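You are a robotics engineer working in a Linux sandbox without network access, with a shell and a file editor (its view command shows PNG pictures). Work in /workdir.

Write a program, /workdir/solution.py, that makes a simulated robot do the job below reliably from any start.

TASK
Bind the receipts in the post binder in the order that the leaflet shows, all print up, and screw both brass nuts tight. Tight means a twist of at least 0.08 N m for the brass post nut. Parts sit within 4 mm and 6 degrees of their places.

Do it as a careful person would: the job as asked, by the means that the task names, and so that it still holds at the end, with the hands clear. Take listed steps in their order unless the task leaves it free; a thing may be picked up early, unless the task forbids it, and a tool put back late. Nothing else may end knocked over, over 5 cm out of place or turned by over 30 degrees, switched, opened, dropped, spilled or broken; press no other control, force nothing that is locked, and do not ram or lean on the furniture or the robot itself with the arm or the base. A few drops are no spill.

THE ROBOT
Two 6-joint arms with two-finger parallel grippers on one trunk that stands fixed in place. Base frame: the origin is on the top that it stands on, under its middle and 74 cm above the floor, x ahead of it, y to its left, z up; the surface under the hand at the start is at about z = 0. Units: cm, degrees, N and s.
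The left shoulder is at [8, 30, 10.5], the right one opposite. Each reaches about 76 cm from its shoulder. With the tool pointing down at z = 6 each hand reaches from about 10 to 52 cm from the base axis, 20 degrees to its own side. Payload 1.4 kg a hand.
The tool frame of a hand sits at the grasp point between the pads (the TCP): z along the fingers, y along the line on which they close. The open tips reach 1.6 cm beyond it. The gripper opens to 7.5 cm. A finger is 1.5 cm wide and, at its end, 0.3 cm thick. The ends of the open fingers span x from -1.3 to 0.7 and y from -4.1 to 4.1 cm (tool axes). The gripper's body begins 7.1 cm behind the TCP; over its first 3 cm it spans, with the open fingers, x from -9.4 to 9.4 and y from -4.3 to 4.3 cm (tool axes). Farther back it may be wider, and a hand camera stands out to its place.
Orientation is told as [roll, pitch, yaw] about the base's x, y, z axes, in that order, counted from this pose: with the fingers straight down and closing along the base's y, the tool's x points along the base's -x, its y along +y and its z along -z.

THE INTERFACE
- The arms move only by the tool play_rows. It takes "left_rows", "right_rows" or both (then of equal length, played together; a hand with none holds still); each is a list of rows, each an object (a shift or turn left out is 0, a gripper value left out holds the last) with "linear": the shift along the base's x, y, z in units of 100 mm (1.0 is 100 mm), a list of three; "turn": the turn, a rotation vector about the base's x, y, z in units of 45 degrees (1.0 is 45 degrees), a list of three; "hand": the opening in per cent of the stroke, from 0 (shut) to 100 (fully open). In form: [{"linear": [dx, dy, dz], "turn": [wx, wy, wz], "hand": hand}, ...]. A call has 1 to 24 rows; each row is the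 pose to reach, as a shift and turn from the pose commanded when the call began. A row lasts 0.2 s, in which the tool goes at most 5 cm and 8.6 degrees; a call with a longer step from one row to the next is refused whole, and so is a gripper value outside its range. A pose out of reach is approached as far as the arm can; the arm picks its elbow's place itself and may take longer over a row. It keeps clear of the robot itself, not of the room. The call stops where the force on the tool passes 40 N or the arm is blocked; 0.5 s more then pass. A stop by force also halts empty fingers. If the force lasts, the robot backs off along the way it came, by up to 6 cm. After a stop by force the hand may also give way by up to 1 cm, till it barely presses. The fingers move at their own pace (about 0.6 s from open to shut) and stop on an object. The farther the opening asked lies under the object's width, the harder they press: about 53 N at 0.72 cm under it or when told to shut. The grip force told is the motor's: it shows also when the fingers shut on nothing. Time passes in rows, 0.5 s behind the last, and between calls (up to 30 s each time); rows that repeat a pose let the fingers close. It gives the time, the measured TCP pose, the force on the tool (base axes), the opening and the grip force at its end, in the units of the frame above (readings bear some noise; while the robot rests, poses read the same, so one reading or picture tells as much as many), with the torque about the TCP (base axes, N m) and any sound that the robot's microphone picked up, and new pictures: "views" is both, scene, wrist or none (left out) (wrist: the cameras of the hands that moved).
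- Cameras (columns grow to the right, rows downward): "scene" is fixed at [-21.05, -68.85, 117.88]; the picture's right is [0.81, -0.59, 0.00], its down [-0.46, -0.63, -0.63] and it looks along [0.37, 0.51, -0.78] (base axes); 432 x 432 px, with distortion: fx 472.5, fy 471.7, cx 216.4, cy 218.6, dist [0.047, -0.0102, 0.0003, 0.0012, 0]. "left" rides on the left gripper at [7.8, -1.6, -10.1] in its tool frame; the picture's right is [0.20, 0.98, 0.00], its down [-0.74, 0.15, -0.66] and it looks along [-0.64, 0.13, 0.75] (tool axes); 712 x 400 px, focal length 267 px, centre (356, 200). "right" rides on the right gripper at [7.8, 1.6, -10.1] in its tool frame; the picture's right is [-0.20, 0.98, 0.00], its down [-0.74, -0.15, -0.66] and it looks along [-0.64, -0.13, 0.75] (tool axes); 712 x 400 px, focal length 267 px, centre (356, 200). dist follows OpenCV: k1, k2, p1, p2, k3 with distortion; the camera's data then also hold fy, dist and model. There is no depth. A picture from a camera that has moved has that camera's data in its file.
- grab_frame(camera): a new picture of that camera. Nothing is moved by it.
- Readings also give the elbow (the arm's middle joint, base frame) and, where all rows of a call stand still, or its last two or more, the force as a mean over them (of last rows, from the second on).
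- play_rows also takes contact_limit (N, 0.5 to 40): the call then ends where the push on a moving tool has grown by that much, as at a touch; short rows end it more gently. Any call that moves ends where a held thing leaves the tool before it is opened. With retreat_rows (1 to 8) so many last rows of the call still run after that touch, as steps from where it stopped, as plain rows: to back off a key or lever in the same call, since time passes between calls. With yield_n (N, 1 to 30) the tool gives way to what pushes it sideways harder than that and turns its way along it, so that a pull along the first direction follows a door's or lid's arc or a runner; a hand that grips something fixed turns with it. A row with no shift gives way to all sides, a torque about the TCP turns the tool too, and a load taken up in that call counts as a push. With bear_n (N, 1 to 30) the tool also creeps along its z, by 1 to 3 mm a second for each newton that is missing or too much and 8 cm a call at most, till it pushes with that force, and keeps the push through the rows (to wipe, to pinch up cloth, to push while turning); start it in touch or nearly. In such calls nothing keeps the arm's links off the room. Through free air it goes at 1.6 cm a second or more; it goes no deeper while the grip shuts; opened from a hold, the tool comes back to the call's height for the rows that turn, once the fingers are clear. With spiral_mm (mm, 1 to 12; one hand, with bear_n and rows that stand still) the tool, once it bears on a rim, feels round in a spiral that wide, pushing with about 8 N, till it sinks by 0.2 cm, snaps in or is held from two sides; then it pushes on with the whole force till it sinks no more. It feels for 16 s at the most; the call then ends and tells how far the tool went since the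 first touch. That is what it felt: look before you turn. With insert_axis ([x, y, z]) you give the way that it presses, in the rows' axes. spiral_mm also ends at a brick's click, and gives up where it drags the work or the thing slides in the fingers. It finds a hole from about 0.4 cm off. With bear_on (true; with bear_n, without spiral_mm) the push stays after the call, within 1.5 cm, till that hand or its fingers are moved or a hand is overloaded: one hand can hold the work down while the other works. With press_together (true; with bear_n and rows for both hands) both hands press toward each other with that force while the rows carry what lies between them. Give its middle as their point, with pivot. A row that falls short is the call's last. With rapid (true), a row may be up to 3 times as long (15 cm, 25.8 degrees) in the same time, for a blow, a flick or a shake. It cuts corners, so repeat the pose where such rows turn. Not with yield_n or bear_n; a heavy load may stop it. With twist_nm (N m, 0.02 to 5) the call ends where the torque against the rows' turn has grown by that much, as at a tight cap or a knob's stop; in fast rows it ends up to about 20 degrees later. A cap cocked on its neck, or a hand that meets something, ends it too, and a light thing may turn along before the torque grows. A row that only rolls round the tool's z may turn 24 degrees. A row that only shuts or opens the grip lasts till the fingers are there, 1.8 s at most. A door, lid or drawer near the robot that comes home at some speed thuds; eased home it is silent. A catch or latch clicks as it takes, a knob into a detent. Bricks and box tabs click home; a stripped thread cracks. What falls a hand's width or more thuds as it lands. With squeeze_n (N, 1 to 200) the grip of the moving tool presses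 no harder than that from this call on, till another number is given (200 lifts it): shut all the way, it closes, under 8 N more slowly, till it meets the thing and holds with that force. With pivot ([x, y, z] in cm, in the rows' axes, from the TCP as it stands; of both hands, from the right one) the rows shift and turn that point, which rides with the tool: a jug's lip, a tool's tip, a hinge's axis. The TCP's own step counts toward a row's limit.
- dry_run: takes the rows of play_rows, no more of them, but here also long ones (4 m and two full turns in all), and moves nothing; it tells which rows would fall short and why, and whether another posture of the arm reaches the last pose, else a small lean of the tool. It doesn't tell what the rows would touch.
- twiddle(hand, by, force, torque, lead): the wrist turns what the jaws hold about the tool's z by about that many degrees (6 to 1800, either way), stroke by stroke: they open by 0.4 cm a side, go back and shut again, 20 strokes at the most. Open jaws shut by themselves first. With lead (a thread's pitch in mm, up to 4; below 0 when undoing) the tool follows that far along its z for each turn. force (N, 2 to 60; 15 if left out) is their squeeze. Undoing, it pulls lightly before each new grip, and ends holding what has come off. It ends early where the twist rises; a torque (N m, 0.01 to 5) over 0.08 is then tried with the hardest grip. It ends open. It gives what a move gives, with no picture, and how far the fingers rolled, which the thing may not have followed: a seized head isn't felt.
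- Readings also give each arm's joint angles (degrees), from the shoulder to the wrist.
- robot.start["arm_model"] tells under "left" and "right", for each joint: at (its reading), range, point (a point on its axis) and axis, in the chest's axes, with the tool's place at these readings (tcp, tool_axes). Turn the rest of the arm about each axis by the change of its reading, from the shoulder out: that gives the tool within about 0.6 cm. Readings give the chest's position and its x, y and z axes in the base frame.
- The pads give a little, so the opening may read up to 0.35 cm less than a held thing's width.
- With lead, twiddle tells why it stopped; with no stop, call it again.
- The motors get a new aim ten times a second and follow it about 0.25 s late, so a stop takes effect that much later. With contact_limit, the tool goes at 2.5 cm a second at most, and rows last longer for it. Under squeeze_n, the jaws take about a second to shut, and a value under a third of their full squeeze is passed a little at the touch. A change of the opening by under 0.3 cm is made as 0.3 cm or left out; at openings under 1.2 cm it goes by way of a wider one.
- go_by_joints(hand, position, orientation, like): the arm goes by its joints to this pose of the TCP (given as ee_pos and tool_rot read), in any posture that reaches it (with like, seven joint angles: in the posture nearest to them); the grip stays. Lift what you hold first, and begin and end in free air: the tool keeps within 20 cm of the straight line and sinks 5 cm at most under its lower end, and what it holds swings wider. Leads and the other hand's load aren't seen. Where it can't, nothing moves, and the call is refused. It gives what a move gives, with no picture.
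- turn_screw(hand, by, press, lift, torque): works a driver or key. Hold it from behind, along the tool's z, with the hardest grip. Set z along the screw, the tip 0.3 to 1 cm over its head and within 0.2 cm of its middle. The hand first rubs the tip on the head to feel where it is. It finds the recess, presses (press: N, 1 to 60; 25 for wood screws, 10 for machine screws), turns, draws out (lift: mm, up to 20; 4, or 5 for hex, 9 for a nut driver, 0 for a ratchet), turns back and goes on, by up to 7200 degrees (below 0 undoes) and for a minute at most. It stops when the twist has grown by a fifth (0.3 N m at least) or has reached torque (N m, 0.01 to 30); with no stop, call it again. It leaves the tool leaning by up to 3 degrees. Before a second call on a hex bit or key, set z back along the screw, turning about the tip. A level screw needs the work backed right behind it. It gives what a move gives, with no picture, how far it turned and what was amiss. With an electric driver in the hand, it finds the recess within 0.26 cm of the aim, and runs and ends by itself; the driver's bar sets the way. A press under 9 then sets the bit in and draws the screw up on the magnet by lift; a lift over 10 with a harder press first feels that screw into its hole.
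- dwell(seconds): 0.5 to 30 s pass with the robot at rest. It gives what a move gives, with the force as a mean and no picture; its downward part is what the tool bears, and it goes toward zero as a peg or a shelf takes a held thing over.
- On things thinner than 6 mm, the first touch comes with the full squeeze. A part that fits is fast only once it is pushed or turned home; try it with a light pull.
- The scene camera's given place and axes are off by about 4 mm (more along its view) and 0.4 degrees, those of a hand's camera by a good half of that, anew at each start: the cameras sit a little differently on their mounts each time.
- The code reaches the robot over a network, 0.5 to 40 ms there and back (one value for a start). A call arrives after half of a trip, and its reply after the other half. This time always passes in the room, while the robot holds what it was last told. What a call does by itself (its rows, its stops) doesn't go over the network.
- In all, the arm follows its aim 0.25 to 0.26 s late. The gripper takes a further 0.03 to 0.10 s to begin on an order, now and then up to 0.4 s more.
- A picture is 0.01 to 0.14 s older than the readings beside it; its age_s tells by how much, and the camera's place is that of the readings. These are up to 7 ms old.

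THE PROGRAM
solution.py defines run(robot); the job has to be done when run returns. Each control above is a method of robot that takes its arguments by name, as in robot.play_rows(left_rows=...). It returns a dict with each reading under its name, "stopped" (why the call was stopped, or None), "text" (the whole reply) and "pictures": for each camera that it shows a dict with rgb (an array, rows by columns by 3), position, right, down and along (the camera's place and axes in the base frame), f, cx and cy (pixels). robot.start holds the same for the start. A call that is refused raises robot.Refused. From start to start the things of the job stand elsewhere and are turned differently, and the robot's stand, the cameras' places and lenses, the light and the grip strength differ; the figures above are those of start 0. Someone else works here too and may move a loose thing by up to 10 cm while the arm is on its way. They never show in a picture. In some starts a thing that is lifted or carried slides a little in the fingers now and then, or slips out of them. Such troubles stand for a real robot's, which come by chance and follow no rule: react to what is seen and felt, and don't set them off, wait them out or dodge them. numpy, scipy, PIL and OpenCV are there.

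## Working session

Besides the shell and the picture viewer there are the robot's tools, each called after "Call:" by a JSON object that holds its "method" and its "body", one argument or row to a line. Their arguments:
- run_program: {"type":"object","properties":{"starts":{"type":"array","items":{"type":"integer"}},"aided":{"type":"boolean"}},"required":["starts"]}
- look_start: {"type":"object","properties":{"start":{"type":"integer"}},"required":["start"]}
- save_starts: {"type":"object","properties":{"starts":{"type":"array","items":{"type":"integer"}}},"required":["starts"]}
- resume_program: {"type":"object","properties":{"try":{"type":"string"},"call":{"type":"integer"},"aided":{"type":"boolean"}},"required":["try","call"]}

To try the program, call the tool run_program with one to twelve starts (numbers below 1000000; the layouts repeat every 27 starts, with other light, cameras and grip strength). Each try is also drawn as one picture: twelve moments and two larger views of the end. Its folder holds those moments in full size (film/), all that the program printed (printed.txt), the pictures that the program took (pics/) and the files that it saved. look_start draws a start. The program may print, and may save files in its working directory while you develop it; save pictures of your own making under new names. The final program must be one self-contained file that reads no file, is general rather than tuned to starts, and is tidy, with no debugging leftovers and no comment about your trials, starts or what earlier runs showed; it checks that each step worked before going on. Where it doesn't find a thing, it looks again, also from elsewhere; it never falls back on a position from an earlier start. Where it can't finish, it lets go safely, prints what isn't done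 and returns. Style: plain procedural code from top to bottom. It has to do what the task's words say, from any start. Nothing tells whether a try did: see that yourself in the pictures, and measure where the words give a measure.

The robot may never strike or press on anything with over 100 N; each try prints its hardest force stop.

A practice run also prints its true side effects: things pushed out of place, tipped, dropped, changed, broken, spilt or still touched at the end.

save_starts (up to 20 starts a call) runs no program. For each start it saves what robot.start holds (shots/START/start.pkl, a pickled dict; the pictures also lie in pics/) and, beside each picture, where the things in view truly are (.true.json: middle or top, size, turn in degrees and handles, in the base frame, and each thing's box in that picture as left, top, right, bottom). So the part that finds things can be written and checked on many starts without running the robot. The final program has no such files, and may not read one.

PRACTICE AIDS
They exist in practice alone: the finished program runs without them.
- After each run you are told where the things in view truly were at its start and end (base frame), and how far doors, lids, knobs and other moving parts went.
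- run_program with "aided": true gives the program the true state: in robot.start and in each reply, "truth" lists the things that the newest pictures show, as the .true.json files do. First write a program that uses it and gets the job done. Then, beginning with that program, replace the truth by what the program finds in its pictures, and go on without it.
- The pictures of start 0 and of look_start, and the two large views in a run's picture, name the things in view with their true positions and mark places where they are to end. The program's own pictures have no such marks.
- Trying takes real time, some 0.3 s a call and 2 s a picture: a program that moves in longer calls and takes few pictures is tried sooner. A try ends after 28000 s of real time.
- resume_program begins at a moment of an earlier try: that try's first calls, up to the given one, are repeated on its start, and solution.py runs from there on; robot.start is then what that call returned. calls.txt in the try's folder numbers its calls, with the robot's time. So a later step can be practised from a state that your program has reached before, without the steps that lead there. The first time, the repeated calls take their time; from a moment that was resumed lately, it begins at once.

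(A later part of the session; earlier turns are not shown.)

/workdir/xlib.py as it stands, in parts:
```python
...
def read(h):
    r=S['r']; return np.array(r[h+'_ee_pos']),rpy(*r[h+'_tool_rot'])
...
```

Call:
{"method": "run_program", "body": {
  "starts": [27,29,30,32,38,41,44,51],
  "aided": true
}}

```text
start 27: the program ran to its end; ended at 1493 s after 752 calls; force stops 0; side effects: none; picture: runs/018_start27/film.png
truly, at the start (base frame, cm): green tab card middle [24.2, 39.5, 1.4], turned 9.0 degrees; green banded receipt bundle middle [39.1, -38.7, 0.5], turned 35.0 degrees; orange tab card middle [47.6, 31.4, 1.4], turned -11.0 degrees; orange banded receipt bundle middle [22.5, -25.1, 0.5], turned 23.0 degrees; blue tab card middle [26.8, 22.5, 1.4], turned 9.0 degrees; blue banded receipt bundle middle [61.9, -27.4, 0.5], turned 103.0 degrees; red tab card middle [46.0, 23.0, 1.4], turned -11.0 degrees; red banded receipt bundle middle [17.6, 0.3, 0.5], turned -56.0 degrees; yellow tab card middle [25.5, 31.0, 1.4], turned 9.0 degrees; yellow banded receipt bundle middle [41.6, -14.4, 0.5], turned 10.0 degrees; binder front cover middle [48.5, 40.0, 1.6], turned -11.0 degrees; steel clamp strip middle [49.0, -3.0, 1.6], turned -117.0 degrees; brass post nut middle [45.6, -24.4, 0.7], turned -151.0 degrees; brass post nut middle [37.8, -26.4, 0.7], turned -145.0 degrees; card rest middle [46.9, 31.6, 0.7], turned -101.0 degrees; card rest middle [24.8, 30.9, 0.7], turned -81.0 degrees
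truly, at the end (base frame, cm): green tab card middle [32.4, 2.5, 0.8], turned -90.0 degrees; green banded receipt bundle middle [32.5, 3.2, 1.3], turned -90.0 degrees; orange tab card middle [32.4, 2.5, 1.9], turned -90.0 degrees; orange banded receipt bundle middle [32.4, 3.2, 2.4], turned -90.0 degrees; blue tab card middle [32.4, 2.5, 3.0], turned -90.0 degrees; blue banded receipt bundle middle [32.4, 3.0, 3.5], turned -90.0 degrees; red tab card middle [32.4, 2.5, 4.0], turned -91.0 degrees; red banded receipt bundle middle [32.5, 3.2, 4.6], turned -91.0 degrees; yellow tab card middle [32.5, 2.5, 5.1], turned -91.0 degrees; yellow banded receipt bundle middle [32.5, 3.2, 5.7], turned -91.0 degrees; binder front cover middle [32.4, 3.2, 6.4], turned -90.0 degrees; steel clamp strip middle [34.2, 3.0, 7.6], turned -90.0 degrees; brass post nut middle [45.6, -24.4, 0.7], turned -151.0 degrees; brass post nut middle [37.8, -26.4, 0.7], turned -145.0 degrees; card rest middle [46.9, 31.6, 0.7], turned -101.0 degrees; black gear middle [25.5, -58.0, 1.0], turned -90.0 degrees

start 29: the program ran to its end; ended at 986 s after 522 calls; force stops 0; side effects: none; picture: runs/018_start29/film.png
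truly, at the start (base frame, cm): green tab card middle [20.1, 23.1, 1.4], turned 29.0 degrees; green banded receipt bundle middle [42.7, -39.0, 0.5], turned 3.0 degrees; orange tab card middle [46.0, 10.5, 1.4], turned -1.0 degrees; orange banded receipt bundle middle [18.0, -45.5, 0.5], turned 64.0 degrees; blue tab card middle [28.5, 8.1, 1.4], turned 29.0 degrees; blue banded receipt bundle middle [45.1, -54.8, 0.5], turned -67.0 degrees; red tab card middle [45.9, 1.9, 1.4], turned -1.0 degrees; red banded receipt bundle middle [24.6, -28.2, 0.5], turned 175.0 degrees; yellow tab card middle [24.3, 15.6, 1.4], turned 29.0 degrees; yellow banded receipt bundle middle [43.1, -26.6, 0.5], turned -171.0 degrees; binder front cover middle [45.4, 19.2, 1.6], turned -1.0 degrees; steel clamp strip middle [46.2, -12.7, 1.6], turned -106.0 degrees; brass post nut middle [21.9, -15.5, 0.7], turned -21.0 degrees; brass post nut middle [33.5, -53.9, 0.7], turned 148.0 degrees; small red stamp middle [30.5, 36.5, 2.9], turned -83.0 degrees; small stamp wheel middle [45.0, 40.5, 1.5], turned -70.0 degrees
truly, at the end (base frame, cm): green banded receipt bundle middle [32.4, -12.1, 1.3], turned -90.0 degrees; orange tab card middle [32.5, -12.8, 1.9], turned -90.0 degrees; orange banded receipt bundle middle [32.4, -12.1, 2.4], turned -90.0 degrees; blue tab card middle [32.5, -12.7, 3.0], turned -90.0 degrees; blue banded receipt bundle middle [32.4, -12.1, 3.5], turned -90.0 degrees; red tab card middle [32.5, -12.7, 4.0], turned -90.0 degrees; red banded receipt bundle middle [32.4, -12.1, 4.6], turned -90.0 degrees; yellow tab card middle [32.5, -12.7, 5.1], turned -90.0 degrees; yellow banded receipt bundle middle [32.4, -12.1, 5.7], turned -90.0 degrees; binder front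 cover middle [32.5, -12.0, 6.4], turned -90.0 degrees; steel clamp strip middle [34.1, -12.0, 7.3], turned -90.0 degrees; brass post nut middle [21.9, -15.5, 0.7], turned -21.0 degrees; brass post nut middle [33.5, -53.9, 0.7], turned 148.0 degrees; binder back board middle [32.5, -12.6, 4.1], turned -90.0 degrees; bar rest middle [46.3, -12.7, 0.7], turned -106.0 degrees; small stamp wheel middle [45.0, 40.5, 1.5], turned -70.0 degrees

start 30: the program ran to its end; ended at 1422 s after 721 calls; force stops 0; side effects: none; picture: runs/018_start30/film.png
truly, at the start (base frame, cm): green tab card middle [21.7, 40.7, 1.4], turned -1.0 degrees; green banded receipt bundle middle [45.0, -14.8, 0.5], turned -4.0 degrees; orange tab card middle [46.5, 35.9, 1.4], turned -2.0 degrees; orange banded receipt bundle middle [17.3, -9.5, 0.5], turned -25.0 degrees; blue tab card middle [21.5, 23.5, 1.4], turned -1.0 degrees; blue banded receipt bundle middle [39.7, -29.4, 0.5], turned -108.0 degrees; red tab card middle [46.1, 27.3, 1.4], turned -2.0 degrees; red banded receipt bundle middle [54.6, -33.2, 0.5], turned -116.0 degrees; yellow tab card middle [21.6, 32.1, 1.4], turned -1.0 degrees; yellow banded receipt bundle middle [46.5, -7.2, 0.5], turned 0.0 degrees; binder front cover middle [46.1, 44.5, 1.6], turned -2.0 degrees; steel clamp strip middle [43.1, 4.1, 1.6], turned -110.0 degrees; brass post nut middle [57.5, -21.6, 0.7], turned 107.0 degrees; brass post nut middle [22.2, -31.1, 0.7], turned -83.0 degrees; card rest middle [45.8, 35.9, 0.7], turned -92.0 degrees; card rest middle [20.9, 32.1, 0.7], turned -91.0 degrees
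truly, at the end (base frame, cm): green tab card middle [32.4, 7.7, 0.8], turned -88.0 degrees; green banded receipt bundle middle [32.4, 8.4, 1.3], turned -88.0 degrees; orange tab card middle [32.4, 7.7, 1.9], turned -89.0 degrees; orange banded receipt bundle middle [32.4, 8.4, 2.4], turned -88.0 degrees; blue tab card middle [32.4, 7.7, 3.0], turned -88.0 degrees; blue banded receipt bundle middle [32.5, 8.4, 3.5], turned -89.0 degrees; red tab card middle [32.4, 7.7, 4.0], turned -89.0 degrees; red banded receipt bundle middle [32.5, 8.3, 4.6], turned -88.0 degrees; yellow tab card middle [21.6, 32.1, 1.4], turned -1.0 degrees; yellow banded receipt bundle middle [46.5, -7.2, 0.5], turned 0.0 degrees; binder front cover middle [46.1, 44.5, 1.6], turned -2.0 degrees; steel clamp strip middle [43.1, 4.1, 1.6], turned -110.0 degrees; brass post nut middle [57.5, -21.6, 0.7], turned 107.0 degrees; brass post nut middle [22.2, -31.1, 0.7], turned -83.0 degrees; card rest middle [20.9, 32.1, 0.7], turned -91.0 degrees; small red stamp middle [30.5, 56.5, 2.9], turned -83.0 degrees

start 32: the program ran to its end; ended at 321 s after 175 calls; force stops 0; side effects: none; picture: runs/018_start32/film.png
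truly, at the start (base frame, cm): green tab card middle [14.9, 61.0, 1.4], turned 23.0 degrees; green banded receipt bundle middle [48.3, -2.1, 0.5], turned -109.0 degrees; orange tab card middle [47.2, 51.8, 1.4], turned 0.0 degrees; orange banded receipt bundle middle [16.9, 11.4, 0.5], turned 12.0 degrees; blue tab card middle [21.6, 45.1, 1.4], turned 23.0 degrees; blue banded receipt bundle middle [33.4, -4.5, 0.5], turned -70.0 degrees; red tab card middle [47.2, 43.2, 1.4], turned 0.0 degrees; red banded receipt bundle middle [19.1, -10.2, 0.5], turned 140.0 degrees; yellow tab card middle [18.3, 53.1, 1.4], turned 23.0 degrees; yellow banded receipt bundle middle [42.5, 12.3, 0.5], turned 9.0 degrees; binder front cover middle [46.5, 60.4, 1.6], turned 0.0 degrees; steel clamp strip middle [40.6, 31.4, 1.6], turned -89.0 degrees; brass post nut middle [61.0, 2.0, 0.7], turned 165.0 degrees; brass post nut middle [51.4, -14.3, 0.7], turned -101.0 degrees; bar rest middle [40.6, 31.4, 0.7], turned -89.0 degrees; binder back board middle [32.5, 27.4, 4.1], turned -90.0 degrees
truly, at the end (base frame, cm): green tab card middle [20.3, 28.2, 0.1], turned -74.0 degrees; green banded receipt bundle middle [48.3, -2.1, 0.5], turned -109.0 degrees; orange tab card middle [47.2, 51.8, 1.4], turned 0.0 degrees; orange banded receipt bundle middle [16.9, 11.4, 0.5], turned 12.0 degrees; blue tab card middle [21.6, 45.1, 1.4], turned 23.0 degrees; blue banded receipt bundle middle [33.4, -4.5, 0.5], turned -70.0 degrees; red tab card middle [47.2, 43.2, 1.4], turned 0.0 degrees; red banded receipt bundle middle [19.1, -10.2, 0.5], turned 140.0 degrees; yellow tab card middle [18.3, 53.1, 1.4], turned 23.0 degrees; yellow banded receipt bundle middle [42.5, 12.3, 0.5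], turned 9.0 degrees; binder front cover middle [46.5, 60.4, 1.6], turned 0.0 degrees; steel clamp strip middle [40.6, 31.4, 1.6], turned -89.0 degrees; brass post nut middle [61.0, 2.0, 0.7], turned 165.0 degrees; brass post nut middle [51.4, -14.3, 0.7], turned -101.0 degrees; black gear middle [25.5, -33.0, 1.0], turned -90.0 degrees; binder back board middle [32.5, 27.4, 4.1], turned -90.0 degrees

start 38: the program ran to its end; ended at 1381 s after 747 calls; force stops 0; side effects: none; picture: runs/018_start38/film.png
truly, at the start (base frame, cm): green tab card middle [15.4, 65.0, 1.4], turned 12.0 degrees; green banded receipt bundle middle [44.4, 18.1, 0.5], turned -138.0 degrees; orange tab card middle [47.8, 64.4, 1.4], turned -9.0 degrees; orange banded receipt bundle middle [28.1, 14.7, 0.5], turned 0.0 degrees; blue tab card middle [19.1, 48.2, 1.4], turned 12.0 degrees; blue banded receipt bundle middle [59.7, -4.3, 0.5], turned 79.0 degrees; red tab card middle [46.4, 55.9, 1.4], turned -9.0 degrees; red banded receipt bundle middle [20.3, 26.8, 0.5], turned -11.0 degrees; yellow tab card middle [17.2, 56.6, 1.4], turned 12.0 degrees; yellow banded receipt bundle middle [29.5, 6.3, 0.5], turned -4.0 degrees; binder front cover middle [48.5, 73.0, 1.6], turned -9.0 degrees; steel clamp strip middle [48.2, 37.4, 1.6], turned -114.0 degrees; brass post nut middle [43.4, -1.4, 0.7], turned -142.0 degrees; blue gear middle [33.5, -23.0, 0.9], turned -90.0 degrees; binder back board middle [32.5, 37.4, 4.1], turned -90.0 degrees; bar rest middle [48.2, 37.4, 0.7], turned -114.0 degrees
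truly, at the end (base frame, cm): green tab card middle [32.5, 37.5, 0.8], turned -90.0 degrees; green banded receipt bundle middle [32.5, 38.0, 1.3], turned -91.0 degrees; orange banded receipt bundle middle [32.5, 38.1, 2.4], turned -91.0 degrees; blue tab card middle [32.5, 37.4, 3.0], turned -90.0 degrees; blue banded receipt bundle middle [32.6, 38.0, 3.5], turned -91.0 degrees; red tab card middle [32.5, 37.3, 4.0], turned -91.0 degrees; red banded receipt bundle middle [32.5, 38.0, 4.6], turned -91.0 degrees; yellow tab card middle [32.5, 37.4, 5.1], turned -90.0 degrees; yellow banded receipt bundle middle [32.5, 38.1, 5.7], turned -91.0 degrees; binder front cover middle [32.5, 38.0, 6.4], turned -91.0 degrees; steel clamp strip middle [34.2, 38.0, 6.9], turned -90.0 degrees; brass post nut middle [29.1, -6.8, 0.7], turned -178.0 degrees; brass post nut middle [34.3, 42.1, 8.5], turned -69.0 degrees; binder back board middle [32.5, 37.5, 4.1], turned -90.0 degrees; black gear middle [25.5, -23.0, 1.0], turned -90.0 degrees; blue gear middle [33.5, -23.0, 0.9], turned -90.0 degrees

start 41: the program ran to its end; ended at 1376 s after 626 calls; force stops 0; side effects: rb card orange is still touched; picture: runs/018_start41/film.png
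truly, at the start (base frame, cm): green tab card middle [17.2, 11.4, 1.4], turned 22.0 degrees; green banded receipt bundle middle [44.0, -44.8, 0.5], turned 73.0 degrees; orange tab card middle [47.2, 1.8, 1.4], turned 0.0 degrees; orange banded receipt bundle middle [29.6, -46.7, 0.5], turned 11.0 degrees; blue tab card middle [23.6, -4.6, 1.4], turned 22.0 degrees; blue banded receipt bundle middle [17.4, -56.3, 0.5], turned -2.0 degrees; red tab card middle [47.2, -6.8, 1.4], turned 0.0 degrees; red banded receipt bundle middle [20.2, -18.6, 0.5], turned 25.0 degrees; yellow tab card middle [20.4, 3.4, 1.4], turned 22.0 degrees; yellow banded receipt bundle middle [59.1, -55.7, 0.5], turned 14.0 degrees; binder front cover middle [46.5, 10.4, 1.6], turned 0.0 degrees; steel clamp strip middle [41.9, -18.1, 1.6], turned -101.0 degrees; brass post nut middle [41.1, -31.1, 0.7], turned 87.0 degrees; brass post nut middle [47.6, -55.7, 0.7], turned -49.0 degrees; small stamp wheel middle [45.0, 30.5, 1.5], turned -70.0 degrees; small red stamp middle [30.5, 26.5, 2.9], turned -83.0 degrees
truly, at the end (base frame, cm): green tab card middle [31.5, -15.5, 0.8], turned -81.0 degrees; green banded receipt bundle middle [31.5, -14.8, 1.4], turned -81.0 degrees; orange tab card middle [21.0, -37.8, 3.6], turned 23.0 degrees; orange banded receipt bundle middle [29.6, -46.7, 0.5], turned 11.0 degrees; blue tab card middle [23.6, -4.6, 1.4], turned 22.0 degrees; blue banded receipt bundle middle [17.4, -56.3, 0.5], turned -2.0 degrees; red tab card middle [47.2, -6.8, 1.4], turned 0.0 degrees; red banded receipt bundle middle [20.2, -18.6, 0.5], turned 25.0 degrees; yellow tab card middle [20.4, 3.4, 1.4], turned 22.0 degrees; yellow banded receipt bundle middle [59.1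, -55.7, 0.5], turned 14.0 degrees; binder front cover middle [46.5, 10.4, 1.6], turned 0.0 degrees; steel clamp strip middle [41.9, -18.1, 1.6], turned -101.0 degrees; brass post nut middle [41.1, -31.1, 0.7], turned 87.0 degrees; brass post nut middle [47.6, -55.7, 0.7], turned -49.0 degrees; small orange stamp middle [23.0, 33.5, 2.9], turned -90.0 degrees; small blue stamp middle [30.5, 33.5, 2.9], turned -90.0 degrees

start 44: the program ran to its end; ended at 658 s after 323 calls; force stops 0; side effects: none; picture: runs/018_start44/film.png
truly, at the start (base frame, cm): green tab card middle [15.0, 68.5, 1.4], turned 17.0 degrees; green banded receipt bundle middle [18.6, 39.2, 0.5], turned -170.0 degrees; orange tab card middle [46.8, 62.3, 1.4], turned 1.0 degrees; orange banded receipt bundle middle [19.6, 14.5, 0.5], turned 178.0 degrees; blue tab card middle [20.0, 52.1, 1.4], turned 17.0 degrees; blue banded receipt bundle middle [28.2, -0.2, 0.5], turned 24.0 degrees; red tab card middle [47.0, 53.7, 1.4], turned 1.0 degrees; red banded receipt bundle middle [18.8, 30.0, 0.5], turned -8.0 degrees; yellow tab card middle [17.5, 60.3, 1.4], turned 17.0 degrees; yellow banded receipt bundle middle [42.9, 21.0, 0.5], turned -170.0 degrees; binder front cover middle [45.9, 70.8, 1.6], turned 1.0 degrees; steel clamp strip middle [43.5, 41.6, 1.6], turned -98.0 degrees; brass post nut middle [42.4, 13.8, 0.7], turned 30.0 degrees; brass post nut middle [53.1, -1.5, 0.7], turned 66.0 degrees; card rest middle [16.8, 60.1, 0.7], turned -73.0 degrees; blue gear middle [33.5, -23.0, 0.9], turned -90.0 degrees
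truly, at the end (base frame, cm): green banded receipt bundle middle [32.4, 38.0, 1.3], turned -90.0 degrees; orange banded receipt bundle middle [32.4, 38.0, 2.4], turned -89.0 degrees; blue tab card middle [32.5, 37.4, 3.0], turned -90.0 degrees; blue banded receipt bundle middle [32.4, 38.0, 3.5], turned -89.0 degrees; red tab card middle [32.5, 37.4, 4.0], turned -90.0 degrees; red banded receipt bundle middle [18.3, 30.4, 0.5], turned 91.0 degrees; yellow tab card middle [17.5, 60.3, 1.4], turned 17.0 degrees; yellow banded receipt bundle middle [42.9, 21.0, 0.5], turned -170.0 degrees; binder front cover middle [45.9, 70.8, 1.6], turned 2.0 degrees; steel clamp strip middle [43.5, 41.6, 1.6], turned -98.0 degrees; brass post nut middle [42.4, 13.8, 0.7], turned 30.0 degrees; brass post nut middle [53.1, -1.5, 0.7], turned 66.0 degrees; black gear middle [25.5, -23.0, 1.0], turned -90.0 degrees; binder back board middle [32.4, 37.4, 4.1], turned -90.0 degrees; blue gear middle [33.5, -23.0, 0.9], turned -90.0 degrees; bearing bar middle [29.5, -42.0, 0.5], turned -90.0 degrees

start 51: the program ran to its end; ended at 1654 s after 810 calls; force stops 0; side effects: none; picture: runs/018_start51/film.png
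truly, at the start (base frame, cm): green tab card middle [20.6, 37.3, 1.4], turned -8.0 degrees; green banded receipt bundle middle [50.8, -19.7, 0.5], turned 172.0 degrees; orange tab card middle [47.2, 31.8, 1.4], turned 0.0 degrees; orange banded receipt bundle middle [35.9, -10.6, 0.5], turned 51.0 degrees; blue tab card middle [18.1, 20.3, 1.4], turned -8.0 degrees; blue banded receipt bundle middle [23.3, -32.3, 0.5], turned 130.0 degrees; red tab card middle [47.2, 23.2, 1.4], turned 0.0 degrees; red banded receipt bundle middle [15.1, -1.0, 0.5], turned 102.0 degrees; yellow tab card middle [19.4, 28.8, 1.4], turned -8.0 degrees; yellow banded receipt bundle middle [53.2, -32.8, 0.5], turned -162.0 degrees; binder front cover middle [46.5, 40.4, 1.6], turned 0.0 degrees; steel clamp strip middle [50.4, 10.5, 1.6], turned -82.0 degrees; brass post nut middle [40.9, -35.7, 0.7], turned 130.0 degrees; card rest middle [46.5, 31.8, 0.7], turned -90.0 degrees; card rest middle [18.7, 28.9, 0.7], turned -98.0 degrees; bar rest middle [50.4, 10.5, 0.7], turned -82.0 degrees
truly, at the end (base frame, cm): green tab card middle [32.4, 7.5, 0.8], turned -90.0 degrees; green banded receipt bundle middle [32.5, 8.0, 1.3], turned -90.0 degrees; orange tab card middle [32.4, 7.4, 1.9], turned -89.0 degrees; orange banded receipt bundle middle [32.4, 8.1, 2.4], turned -89.0 degrees; blue tab card middle [32.4, 7.5, 3.0], turned -90.0 degrees; blue banded receipt bundle middle [32.5, 8.0, 3.5], turned -90.0 degrees; red tab card middle [32.4, 7.4, 4.0], turned -90.0 degrees; red banded receipt bundle middle [32.4, 8.1, 4.6], turned -90.0 degrees; yellow tab card middle [19.1, 28.3, 1.4], turned -8.0 degrees; yellow banded receipt bundle middle [53.2, -32.8, 0.5], turned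 -162.0 degrees; binder front cover middle [46.5, 40.4, 1.6], turned 0.0 degrees; steel clamp strip middle [50.4, 10.5, 1.6], turned -82.0 degrees; brass post nut middle [40.9, -35.7, 0.7], turned 130.0 degrees; small black stamp middle [23.0, 56.5, 2.9], turned -83.0 degrees; small red stamp middle [30.5, 56.5, 2.9], turned -83.0 degrees; card rest middle [18.4, 28.4, 0.7], turned -99.0 degrees
```

```bash
cd /workdir
cat > sum.py <<'E'
import sys,glob,re
for d in sorted(glob.glob(f'/workdir/runs/{sys.argv[1]}*')):
    L=open(d+'/notes.txt').read().split('\n');out=[];dips=0
    for l in L:
        if ' dip ' in l: dips+=1
        if '== plan' in l or ' end ' in l:
            if dips: out.append(f'd{dips}')
            dips=0
        n=re.match(r'\[(\d+)',l);n=n and n.group(1);t=l.split('] ',1)[-1]
        if 'TROUBLE' in l: out.append(f'\n  {n} {t[8:]};')
        elif '!!' in l: out.append(f'\n  {n} {t.strip()[:130]};')
        elif '== ' in l: w=t.split();out.append(w[1][0]+':'+w[2][:2]+(w[3][0] if w[3] in('card','bundle') else ''))
        elif t.startswith(('surveyed','end','board','draw')): out.append(t[:90] if not t.startswith('draw') else 'DRAW')
    print(d.split('/')[-1],' '.join(out))
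E
python3 sum.py 018
```

```text
018_start27 board 1 surveyed 6 [] 69 s cpu 12 p:grc r:grb 
  56 !! play_rows stopped in row 5 (right hand): the held thing left the tool; the commanded pose is now the measured one ['stopped in ; 
  56 green bundle a move was stopped; r:grb d2 p:grb d1 p:orc r:orb d1 p:orb d1 p:blc DRAW 
  180 !! play_rows stopped in row 7 (right hand): the arm was blocked; the commanded pose is now the measured one ['the right forearm le; 
  180 blue bundle a move was stopped; 
  181 !! play_rows None ['stops so far: 1']; 
  182 !! play_rows None ['stops so far: 1']; 
  183 !! play_rows None ['stops so far: 1']; 
  184 !! play_rows None ['stops so far: 1']; 
  186 !! play_rows None ['stops so far: 1']; 
  188 !! play_rows None ['stops so far: 1']; DRAW 
  190 !! play_rows None ['stops so far: 1']; 
  191 !! play_rows None ['the right forearm leant on something, up to 9 N', 'stops so far: 1']; 
  192 !! play_rows None ['the right forearm leant on something, up to 5 N', 'stops so far: 1']; 
  193 !! play_rows None ['stops so far: 1']; 
  194 !! play_rows None ['stops so far: 1']; d1 p:blb 
  196 !! play_rows None ['stops so far: 1']; 
  198 !! play_rows None ['stops so far: 1']; 
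  199 !! play_rows None ['stops so far: 1']; 
  201 !! play_rows None ['stops so far: 1']; 
  202 !! play_rows None ['stops so far: 1']; 
  203 !! play_rows None ['stops so far: 1']; 
  205 !! play_rows None ['stops so far: 1']; 
  206 !! play_rows None ['stops so far: 1']; 
  207 !! play_rows None ['stops so far: 1']; 
  209 !! play_rows None ['stops so far: 1']; 
  210 !! play_rows None ['stops so far: 1']; 
  212 !! play_rows None ['stops so far: 1']; 
  213 !! play_rows None ['stops so far: 1']; 
  214 !! play_rows None ['stops so far: 1']; 
  215 !! play_rows None ['stops so far: 1']; 
  216 !! play_rows None ['stops so far: 1']; 
  217 !! play_rows None ['stops so far: 1']; d1 p:rec 
  219 !! play_rows None ['stops so far: 1']; 
  220 !! play_rows None ['stops so far: 1']; 
  221 !! play_rows None ['stops so far: 1']; 
  222 !! play_rows None ['stops so far: 1']; 
  223 !! play_rows None ['stops so far: 1']; 
  225 !! play_rows None ['stops so far: 1']; 
  226 !! play_rows None ['stops so far: 1']; 
  228 !! play_rows None ['stops so far: 1']; 
  229 !! play_rows None ['stops so far: 1']; 
  230 !! play_rows None ['stops so far: 1']; 
  231 !! play_rows None ['stops so far: 1']; 
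  231 red card the fingers missed it; 
  232 !! play_rows None ['stops so far: 1']; 
  233 !! play_rows None ['stops so far: 1']; 
  234 !! play_rows None ['stops so far: 1']; p:rec 
  235 !! play_rows None ['stops so far: 1']; 
  236 !! play_rows None ['stops so far: 1']; 
  238 !! play_rows None ['stops so far: 1']; 
  239 !! play_rows None ['stops so far: 1']; 
  241 !! play_rows None ['stops so far: 1']; 
  242 !! play_rows None ['stops so far: 1']; 
  243 !! play_rows None ['stops so far: 1']; 
  244 !! play_rows None ['stops so far: 1']; 
  245 !! play_rows None ['stops so far: 1']; 
  247 !! play_rows None ['stops so far: 1']; 
  249 !! play_rows None ['stops so far: 1']; 
  250 !! play_rows None ['stops so far: 1']; 
  251 !! play_rows None ['stops so far: 1']; 
  252 !! play_rows None ['stops so far: 1']; 
  254 !! play_rows None ['stops so far: 1']; 
  255 !! play_rows None ['stops so far: 1']; 
  256 !! play_rows None ['stops so far: 1']; 
  257 !! play_rows None ['stops so far: 1']; 
  258 !! play_rows None ['stops so far: 1']; 
  259 !! play_rows None ['stops so far: 1']; 
  260 !! play_rows None ['stops so far: 1']; 
  262 !! play_rows None ['stops so far: 1']; 
  263 !! play_rows None ['stops so far: 1']; 
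  264 !! play_rows None ['stops so far: 1']; 
  265 !! play_rows None ['stops so far: 1']; 
  267 !! play_rows None ['stops so far: 1']; 
  268 !! play_rows None ['stops so far: 1']; 
  269 !! play_rows None ['stops so far: 1']; 
  270 !! play_rows None ['stops so far: 1']; 
  271 !! play_rows None ['stops so far: 1']; 
  272 !! play_rows None ['stops so far: 1']; 
  273 !! play_rows None ['stops so far: 1']; 
  274 !! play_rows None ['stops so far: 1']; d4 p:reb 
  276 !! play_rows None ['stops so far: 1']; 
  277 !! play_rows None ['stops so far: 1']; 
  279 !! play_rows None ['stops so far: 1']; 
  280 !! play_rows None ['stops so far: 1']; 
  282 !! play_rows None ['stops so far: 1']; 
  283 !! play_rows None ['stops so far: 1']; 
  284 !! play_rows None ['stops so far: 1']; 
  286 !! play_rows None ['stops so far: 1']; 
  288 !! play_rows None ['stops so far: 1']; 
  289 !! play_rows None ['stops so far: 1']; 
  290 !! play_rows None ['stops so far: 1']; 
  291 !! play_rows None ['stops so far: 1']; 
  292 !! play_rows None ['stops so far: 1']; 
  293 !! play_rows None ['stops so far: 1']; r:yec 
  295 !! play_rows None ['stops so far: 1']; 
  296 !! play_rows None ['stops so far: 1']; 
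  298 !! play_rows None ['stops so far: 1']; 
  299 !! play_rows None ['stops so far: 1']; 
  300 !! play_rows None ['stops so far: 1']; 
  302 !! play_rows None ['stops so far: 1']; 
  303 !! play_rows None ['stops so far: 1']; 
  304 !! play_rows None ['stops so far: 1']; 
  305 !! play_rows None ['stops so far: 1']; d1 p:yec 
  306 !! play_rows None ['stops so far: 1']; 
  307 !! play_rows None ['stops so far: 1']; 
  309 !! play_rows None ['stops so far: 1']; 
  310 !! play_rows None ['stops so far: 1']; 
  312 !! play_rows None ['stops so far: 1']; 
  313 !! play_rows None ['stops so far: 1']; 
  314 !! play_rows None ['stops so far: 1']; 
  316 !! play_rows None ['stops so far: 1']; 
  318 !! play_rows None ['stops so far: 1']; 
  319 !! play_rows None ['stops so far: 1']; 
  320 !! play_rows None ['stops so far: 1']; 
  321 !! play_rows None ['stops so far: 1']; 
  323 !! play_rows None ['stops so far: 1']; 
  324 !! play_rows None ['stops so far: 1']; 
  325 !! play_rows None ['stops so far: 1']; 
  326 !! play_rows None ['stops so far: 1']; 
  328 !! play_rows None ['stops so far: 1']; 
  329 !! play_rows None ['stops so far: 1']; 
  330 !! play_rows None ['stops so far: 1']; 
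  331 !! play_rows None ['stops so far: 1']; 
  333 !! play_rows None ['stops so far: 1']; 
  334 !! play_rows None ['stops so far: 1']; 
  335 !! play_rows None ['stops so far: 1']; 
  336 !! play_rows None ['stops so far: 1']; 
  337 !! play_rows None ['stops so far: 1']; 
  338 !! play_rows None ['stops so far: 1']; r:yeb 
  340 !! play_rows None ['stops so far: 1']; 
  341 !! play_rows None ['stops so far: 1']; 
  342 !! play_rows None ['stops so far: 1']; 
  343 !! play_rows None ['stops so far: 1']; 
  345 !! play_rows None ['stops so far: 1']; 
  346 !! play_rows None ['stops so far: 1']; 
  347 !! play_rows None ['stops so far: 1']; 
  349 !! play_rows None ['stops so far: 1']; 
  350 !! play_rows None ['stops so far: 1']; 
  351 !! play_rows None ['stops so far: 1']; 
  352 !! play_rows None ['stops so far: 1']; d4 p:yeb 
  353 !! play_rows None ['stops so far: 1']; 
  354 !! play_rows None ['stops so far: 1']; 
  355 !! play_rows None ['stops so far: 1']; 
  356 !! play_rows None ['stops so far: 1']; 
  358 !! play_rows None ['stops so far: 1']; 
  359 !! play_rows None ['stops so far: 1']; 
  360 !! play_rows None ['stops so far: 1']; 
  362 !! play_rows None ['stops so far: 1']; 
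  363 !! play_rows None ['stops so far: 1']; 
  364 !! play_rows None ['stops so far: 1']; 
  366 !! play_rows None ['stops so far: 1']; 
  367 !! play_rows None ['stops so far: 1']; 
  369 !! play_rows None ['stops so far: 1']; 
  370 !! play_rows None ['stops so far: 1']; 
  371 !! play_rows None ['stops so far: 1']; 
  372 !! play_rows None ['stops so far: 1']; 
  374 !! play_rows None ['stops so far: 1']; 
  375 !! play_rows None ['stops so far: 1']; 
  376 !! play_rows None ['stops so far: 1']; 
  377 !! play_rows None ['stops so far: 1']; 
  378 !! play_rows None ['stops so far: 1']; 
  379 !! play_rows None ['stops so far: 1']; d2 p:co 
  381 !! play_rows None ['stops so far: 1']; 
  382 !! play_rows None ['stops so far: 1']; 
  384 !! play_rows None ['stops so far: 1']; 
  385 !! play_rows None ['stops so far: 1']; 
  387 !! play_rows None ['stops so far: 1']; 
  388 !! play_rows None ['stops so far: 1']; 
  389 !! play_rows None ['stops so far: 1']; 
  390 !! play_rows None ['stops so far: 1']; 
  391 !! play_rows None ['stops so far: 1']; 
  393 !! play_rows None ['stops so far: 1']; 
  395 !! play_rows None ['stops so far: 1']; 
  396 !! play_rows None ['stops so far: 1']; 
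  397 !! play_rows None ['stops so far: 1']; 
  398 !! play_rows None ['stops so far: 1']; 
  399 !! play_rows None ['stops so far: 1']; 
  401 !! play_rows None ['stops so far: 1']; 
  402 !! play_rows None ['stops so far: 1']; 
  403 !! play_rows None ['stops so far: 1']; 
  404 !! play_rows None ['stops so far: 1']; 
  405 !! play_rows None ['stops so far: 1']; 
  407 !! play_rows None ['stops so far: 1']; 
  408 !! play_rows None ['stops so far: 1']; 
  409 !! play_rows None ['stops so far: 1']; 
  410 !! play_rows None ['stops so far: 1']; 
  412 !! play_rows None ['stops so far: 1']; 
  413 !! play_rows None ['stops so far: 1']; 
  414 !! play_rows None ['stops so far: 1']; 
  415 !! play_rows None ['stops so far: 1']; 
  416 !! play_rows None ['stops so far: 1']; 
  417 !! play_rows None ['stops so far: 1']; d4 p:st 
  419 !! play_rows None ['stops so far: 1']; 
  420 !! play_rows None ['stops so far: 1']; 
  421 !! play_rows None ['stops so far: 1']; 
  422 !! play_rows None ['stops so far: 1']; 
  423 !! play_rows None ['stops so far: 1']; 
  425 !! play_rows None ['stops so far: 1']; 
  426 !! play_rows None ['stops so far: 1']; 
  428 !! play_rows None ['stops so far: 1']; 
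  429 !! play_rows None ['stops so far: 1']; 
  430 !! play_rows None ['stops so far: 1']; 
  431 !! play_rows None ['stops so far: 1']; 
  433 !! play_rows None ['stops so far: 1']; 
  435 !! play_rows None ['stops so far: 1']; 
  436 !! play_rows None ['stops so far: 1']; 
  437 !! play_rows None ['stops so far: 1']; 
  438 !! play_rows None ['stops so far: 1']; 
  439 !! play_rows None ['stops so far: 1']; 
  440 !! play_rows None ['stops so far: 1']; 
  442 !! play_rows None ['stops so far: 1']; 
  443 !! play_rows None ['stops so far: 1']; 
  444 !! play_rows None ['stops so far: 1']; 
  446 !! play_rows None ['stops so far: 1']; 
  447 !! play_rows None ['stops so far: 1']; 
  448 !! play_rows None ['stops so far: 1']; 
  450 !! play_rows None ['stops so far: 1']; 
  451 !! play_rows None ['stops so far: 1']; 
  452 !! play_rows None ['stops so far: 1']; 
  454 !! play_rows None ['stops so far: 1']; 
  455 !! play_rows None ['stops so far: 1']; 
  456 !! play_rows None ['stops so far: 1']; 
  458 !! play_rows None ['stops so far: 1']; 
  459 !! play_rows None ['stops so far: 1']; 
  460 !! play_rows None ['stops so far: 1']; 
  462 !! play_rows None ['stops so far: 1']; 
  463 !! play_rows None ['stops so far: 1']; 
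  464 !! play_rows None ['stops so far: 1']; 
  465 !! play_rows None ['stops so far: 1']; 
  466 !! play_rows None ['stops so far: 1']; 
  467 !! play_rows None ['stops so far: 1']; 
  469 !! play_rows None ['stops so far: 1']; 
  470 !! play_rows None ['stops so far: 1']; 
  471 !! play_rows None ['stops so far: 1']; 
  472 !! play_rows None ['stops so far: 1']; 
  473 !! play_rows None ['stops so far: 1']; 
  475 !! play_rows None ['stops so far: 1']; 
  477 !! play_rows None ['stops so far: 1']; 
  478 !! play_rows None ['stops so far: 1']; 
  480 !! play_rows None ['stops so far: 1']; 
  482 !! play_rows None ['stops so far: 1']; 
  483 !! play_rows None ['stops so far: 1']; 
  485 !! play_rows None ['stops so far: 1']; 
  487 !! play_rows None ['stops so far: 1']; 
  488 !! play_rows None ['stops so far: 1']; 
  490 !! play_rows None ['stops so far: 1']; 
  492 !! play_rows None ['stops so far: 1']; 
  494 !! play_rows None ['stops so far: 1']; 
  495 !! play_rows None ['stops so far: 1']; 
  497 !! play_rows None ['stops so far: 1']; 
  498 !! play_rows None ['stops so far: 1']; 
  500 !! play_rows None ['stops so far: 1']; 
  501 !! play_rows None ['stops so far: 1']; 
  503 !! play_rows None ['stops so far: 1']; 
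  505 !! play_rows None ['stops so far: 1']; 
  506 !! play_rows None ['stops so far: 1']; 
  508 !! play_rows None ['stops so far: 1']; 
  509 !! play_rows None ['stops so far: 1']; 
  511 !! play_rows None ['stops so far: 1']; 
  512 !! play_rows None ['stops so far: 1']; 
  514 !! play_rows None ['stops so far: 1']; 
  514 strip a move was stopped; 
  515 !! play_rows None ['stops so far: 1']; 
  516 !! play_rows None ['stops so far: 1']; 
  517 !! play_rows None ['stops so far: 1']; 
  518 !! play_rows None ['stops so far: 1']; 
  520 !! play_rows None ['stops so far: 1']; 
  522 !! play_rows None ['stops so far: 1']; 
  523 !! play_rows None ['stops so far: 1']; 
  525 !! play_rows None ['stops so far: 1']; 
  525 strip a move was stopped; 
  526 !! play_rows None ['stops so far: 1']; 
  527 !! play_rows None ['stops so far: 1']; 
  528 !! play_rows None ['stops so far: 1']; 
  529 !! play_rows None ['stops so far: 1']; 
  531 !! play_rows None ['stops so far: 1']; 
  533 !! play_rows None ['stops so far: 1']; 
  535 !! play_rows None ['stops so far: 1']; 
  537 !! play_rows None ['stops so far: 1']; 
  538 !! play_rows None ['stops so far: 1']; 
  540 !! play_rows None ['stops so far: 1']; 
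  541 !! play_rows None ['stops so far: 1']; 
  543 !! play_rows None ['stops so far: 1']; 
  544 !! play_rows None ['stops so far: 1']; 
  546 !! play_rows None ['stops so far: 1']; 
  548 !! play_rows None ['stops so far: 1']; 
  549 !! play_rows None ['stops so far: 1']; 
  551 !! play_rows None ['stops so far: 1']; 
  552 !! play_rows None ['stops so far: 1']; 
  554 !! play_rows None ['stops so far: 1']; 
  555 !! play_rows None ['stops so far: 1']; 
  557 !! play_rows None ['stops so far: 1']; 
  558 !! play_rows None ['stops so far: 1']; 
  560 !! play_rows None ['stops so far: 1']; 
  562 !! play_rows None ['stops so far: 1']; 
  563 !! play_rows None ['stops so far: 1']; 
  565 !! play_rows None ['stops so far: 1']; 
  567 !! play_rows None ['stops so far: 1']; 
  568 !! play_rows None ['stops so far: 1']; 
  570 !! play_rows None ['stops so far: 1']; 
  571 !! play_rows None ['stops so far: 1']; 
  573 !! play_rows None ['stops so far: 1']; 
  574 !! play_rows None ['stops so far: 1']; 
  576 !! play_rows None ['stops so far: 1']; 
  577 !! play_rows None ['stops so far: 1']; 
  579 !! play_rows None ['stops so far: 1']; 
  581 !! play_rows None ['stops so far: 1']; 
  582 !! play_rows None ['stops so far: 1']; 
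  584 !! play_rows None ['stops so far: 1']; 
  586 !! play_rows None ['stops so far: 1']; 
  587 !! play_rows None ['stops so far: 1']; 
  589 !! play_rows None ['stops so far: 1']; 
  590 !! play_rows None ['stops so far: 1']; 
  592 !! play_rows None ['stops so far: 1']; 
  593 !! play_rows None ['stops so far: 1']; 
  595 !! play_rows None ['stops so far: 1']; 
  596 !! play_rows None ['stops so far: 1']; 
  598 !! play_rows None ['stops so far: 1']; 
  599 !! play_rows None ['stops so far: 1']; 
  600 strip it is not to be found; 
  601 !! play_rows None ['stops so far: 1']; 
  602 !! play_rows None ['stops so far: 1']; 
  603 !! play_rows None ['stops so far: 1']; 
  604 !! play_rows None ['stops so far: 1']; 
  606 !! play_rows None ['stops so far: 1']; 
  608 !! play_rows None ['stops so far: 1']; 
  610 !! play_rows None ['stops so far: 1']; 
  612 !! play_rows None ['stops so far: 1']; 
  613 !! play_rows None ['stops so far: 1']; 
  615 !! play_rows None ['stops so far: 1']; 
  616 !! play_rows None ['stops so far: 1']; 
  618 !! play_rows None ['stops so far: 1']; 
  619 !! play_rows None ['stops so far: 1']; 
  621 !! play_rows None ['stops so far: 1']; 
  623 !! play_rows None ['stops so far: 1']; 
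  624 !! play_rows None ['stops so far: 1']; 
  626 !! play_rows None ['stops so far: 1']; 
  627 !! play_rows None ['stops so far: 1']; 
  629 !! play_rows None ['stops so far: 1']; 
  630 !! play_rows None ['stops so far: 1']; 
  632 !! play_rows None ['stops so far: 1']; 
  633 !! play_rows None ['stops so far: 1']; 
  635 !! play_rows None ['stops so far: 1']; 
  637 !! play_rows None ['stops so far: 1']; 
  638 !! play_rows None ['stops so far: 1']; 
  640 !! play_rows None ['stops so far: 1']; 
  642 !! play_rows None ['stops so far: 1']; 
  643 !! play_rows None ['stops so far: 1']; 
  645 !! play_rows None ['stops so far: 1']; 
  646 !! play_rows None ['stops so far: 1']; 
  648 !! play_rows None ['stops so far: 1']; 
  649 !! play_rows None ['stops so far: 1']; 
  651 !! play_rows None ['stops so far: 1']; 
  652 !! play_rows None ['stops so far: 1']; 
  654 !! play_rows None ['stops so far: 1']; 
  656 !! play_rows None ['stops so far: 1']; 
  657 !! play_rows None ['stops so far: 1']; 
  659 !! play_rows None ['stops so far: 1']; 
  661 !! play_rows None ['stops so far: 1']; 
  662 !! play_rows None ['stops so far: 1']; 
  664 !! play_rows None ['stops so far: 1']; 
  665 !! play_rows None ['stops so far: 1']; 
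  667 !! play_rows None ['stops so far: 1']; 
  668 !! play_rows None ['stops so far: 1']; 
  670 !! play_rows None ['stops so far: 1']; 
  671 !! play_rows None ['stops so far: 1']; 
  673 !! play_rows None ['stops so far: 1']; 
  674 !! play_rows None ['stops so far: 1']; 
  675 strip it is not to be found; 
  676 !! play_rows None ['stops so far: 1']; 
  677 !! play_rows None ['stops so far: 1']; 
  678 !! play_rows None ['stops so far: 1']; 
  679 !! play_rows None ['stops so far: 1']; 
  681 !! play_rows None ['stops so far: 1']; 
  683 !! play_rows None ['stops so far: 1']; 
  685 !! play_rows None ['stops so far: 1']; 
  687 !! play_rows None ['stops so far: 1']; 
  688 !! play_rows None ['stops so far: 1']; 
  690 !! play_rows None ['stops so far: 1']; 
  691 !! play_rows None ['stops so far: 1']; 
  693 !! play_rows None ['stops so far: 1']; 
  694 !! play_rows None ['stops so far: 1']; 
  696 !! play_rows None ['stops so far: 1']; 
  698 !! play_rows None ['stops so far: 1']; 
  699 !! play_rows None ['stops so far: 1']; 
  701 !! play_rows None ['stops so far: 1']; 
  702 !! play_rows None ['stops so far: 1']; 
  704 !! play_rows None ['stops so far: 1']; 
  705 !! play_rows None ['stops so far: 1']; 
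  707 !! play_rows None ['stops so far: 1']; 
  708 !! play_rows None ['stops so far: 1']; 
  710 !! play_rows None ['stops so far: 1']; 
  712 !! play_rows None ['stops so far: 1']; 
  713 !! play_rows None ['stops so far: 1']; 
  715 !! play_rows None ['stops so far: 1']; 
  717 !! play_rows None ['stops so far: 1']; 
  718 !! play_rows None ['stops so far: 1']; 
  720 !! play_rows None ['stops so far: 1']; 
  721 !! play_rows None ['stops so far: 1']; 
  723 !! play_rows None ['stops so far: 1']; 
  724 !! play_rows None ['stops so far: 1']; 
  726 !! play_rows None ['stops so far: 1']; 
  727 !! play_rows None ['stops so far: 1']; 
  729 !! play_rows None ['stops so far: 1']; 
  731 !! play_rows None ['stops so far: 1']; 
  732 !! play_rows None ['stops so far: 1']; 
  734 !! play_rows None ['stops so far: 1']; 
  736 !! play_rows None ['stops so far: 1']; 
  737 !! play_rows None ['stops so far: 1']; 
  739 !! play_rows None ['stops so far: 1']; 
  740 !! play_rows None ['stops so far: 1']; 
  742 !! play_rows None ['stops so far: 1']; 
  743 !! play_rows None ['stops so far: 1']; 
  745 !! play_rows None ['stops so far: 1']; 
  746 !! play_rows None ['stops so far: 1']; 
  748 !! play_rows None ['stops so far: 1']; 
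  749 !! play_rows None ['stops so far: 1']; 
  750 strip it is not to be found; 
  751 !! play_rows None ['stops so far: 1']; 
  752 !! play_rows None ['stops so far: 1']; d7 end 1712 s cpu 83 11
018_start29 board 3 surveyed 18 [] 125 s cpu 22 r:grc p:grc r:grb d2 p:grb d1 p:orc d4 p:orb r:blc d2 p:blc r:blb d3 p:blb d1 p:rec d1 p:reb r:yec d1 p:yec d1 p:yeb d1 p:co d1 p:st 
  414 strip the fingers missed it; p:st 
  471 strip it is not where it was; 
  483 strip it is not where it was; 
  495 strip it is not where it was; 
  507 strip it is not where it was; 
  519 strip it is not where it was; d7 end 1147 s cpu 64 11
018_start30 board 3 surveyed 19 ['yellow card'] 132 s cpu 21 p:grc r:grb d2 p:grb d1 p:orc 
  218 orange card it is not to be found; d3 p:orb 
  230 orange bundle the binder is not to be seen; p:orb 
  237 orange bundle the binder is not to be seen; p:orb r:blc d2 p:blc d3 p:blb d2 p:rec d1 p:reb 
  434 red bundle the holes do not find the studs; d14 p:reb 
  529 yellow card it is not to be found; 
  592 yellow card it is not to be found; 
  652 yellow card it is not to be found; 
  719 yellow card it is not to be found; d2 end 1478 s cpu 80 8
018_start32 board 1 surveyed 17 ['yellow card'] 106 s cpu 18 p:grc 
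  118 green card the holes do not find the studs; d14 p:grc 
  130 green card another grip is needed; p:grc 
  139 green card another grip is needed; r:grc 
  145 green card another grip is needed; r:grc 
  154 green card the fingers missed it; p:grc 
  162 green card a move was stopped; p:grc 
  172 green card another grip is needed; end 340 s cpu 26 0
018_start38 board 1 surveyed 17 ['yellow card'] 123 s cpu 23 p:grc d1 p:grb r:orc d1 p:orc d12 p:orb d4 p:blc DRAW r:blb d1 p:blb d8 p:rec d1 p:reb d1 p:yec 
  483 yellow card the holes do not find the studs; d14 p:yec d2 p:yeb DRAW r:co 
  595 cover the fingers missed it; r:co d8 p:co d4 p:st d2 p:fi 
  710 first nut the binder is not to be seen; p:fi 
  723 first nut the binder is not to be seen; p:fi d1 end 2013 s cpu 68 13
018_start41 board 12 surveyed 28 [] 167 s cpu 31 p:grc d1 p:grb r:orc 
  133 orange card a move was stopped; 
  137 in recover a move was stopped; 
  217 orange card it is not to be found; 
  221 in recover a move was stopped; 
  297 orange card it is not to be found; 
  301 in recover a move was stopped; 
  379 orange card it is not to be found; 
  383 in recover a move was stopped; 
  465 orange card it is not to be found; 
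  469 in recover a move was stopped; 
  544 orange card it is not to be found; 
  548 in recover a move was stopped; 
  622 orange card it is not to be found; 
  626 in recover a move was stopped; d1 end 1935 s cpu 97 2
018_start44 board 8 surveyed 24 [] 155 s cpu 28 p:grc d7 p:grb r:orc d1 p:orc d1 p:orb d1 p:blc d1 p:blb d1 p:rec r:reb 
  267 red bundle the fingers missed it; r:reb 
  272 red bundle another grip is needed; r:reb d1 p:reb 
  295 red bundle a move was stopped; p:reb 
  304 red bundle a move was stopped; p:reb 
  312 red bundle a move was stopped; p:reb 
  320 red bundle a move was stopped; end 688 s cpu 47 7
018_start51 board 28 surveyed 44 ['yellow card'] 245 s cpu 38 r:grc p:grc d2 p:grb d3 p:orc d1 p:orb r:blc d3 p:blc d2 p:blb d2 p:rec r:reb d1 p:reb 
  446 yellow card it is not to be found; 
  506 yellow card it is not to be found; 
  566 yellow card it is not to be found; 
  626 yellow card it is not to be found; 
  688 yellow card it is not to be found; 
  748 yellow card it is not to be found; 
  808 yellow card it is not to be found; d1 end 1490 s cpu 105 8
```

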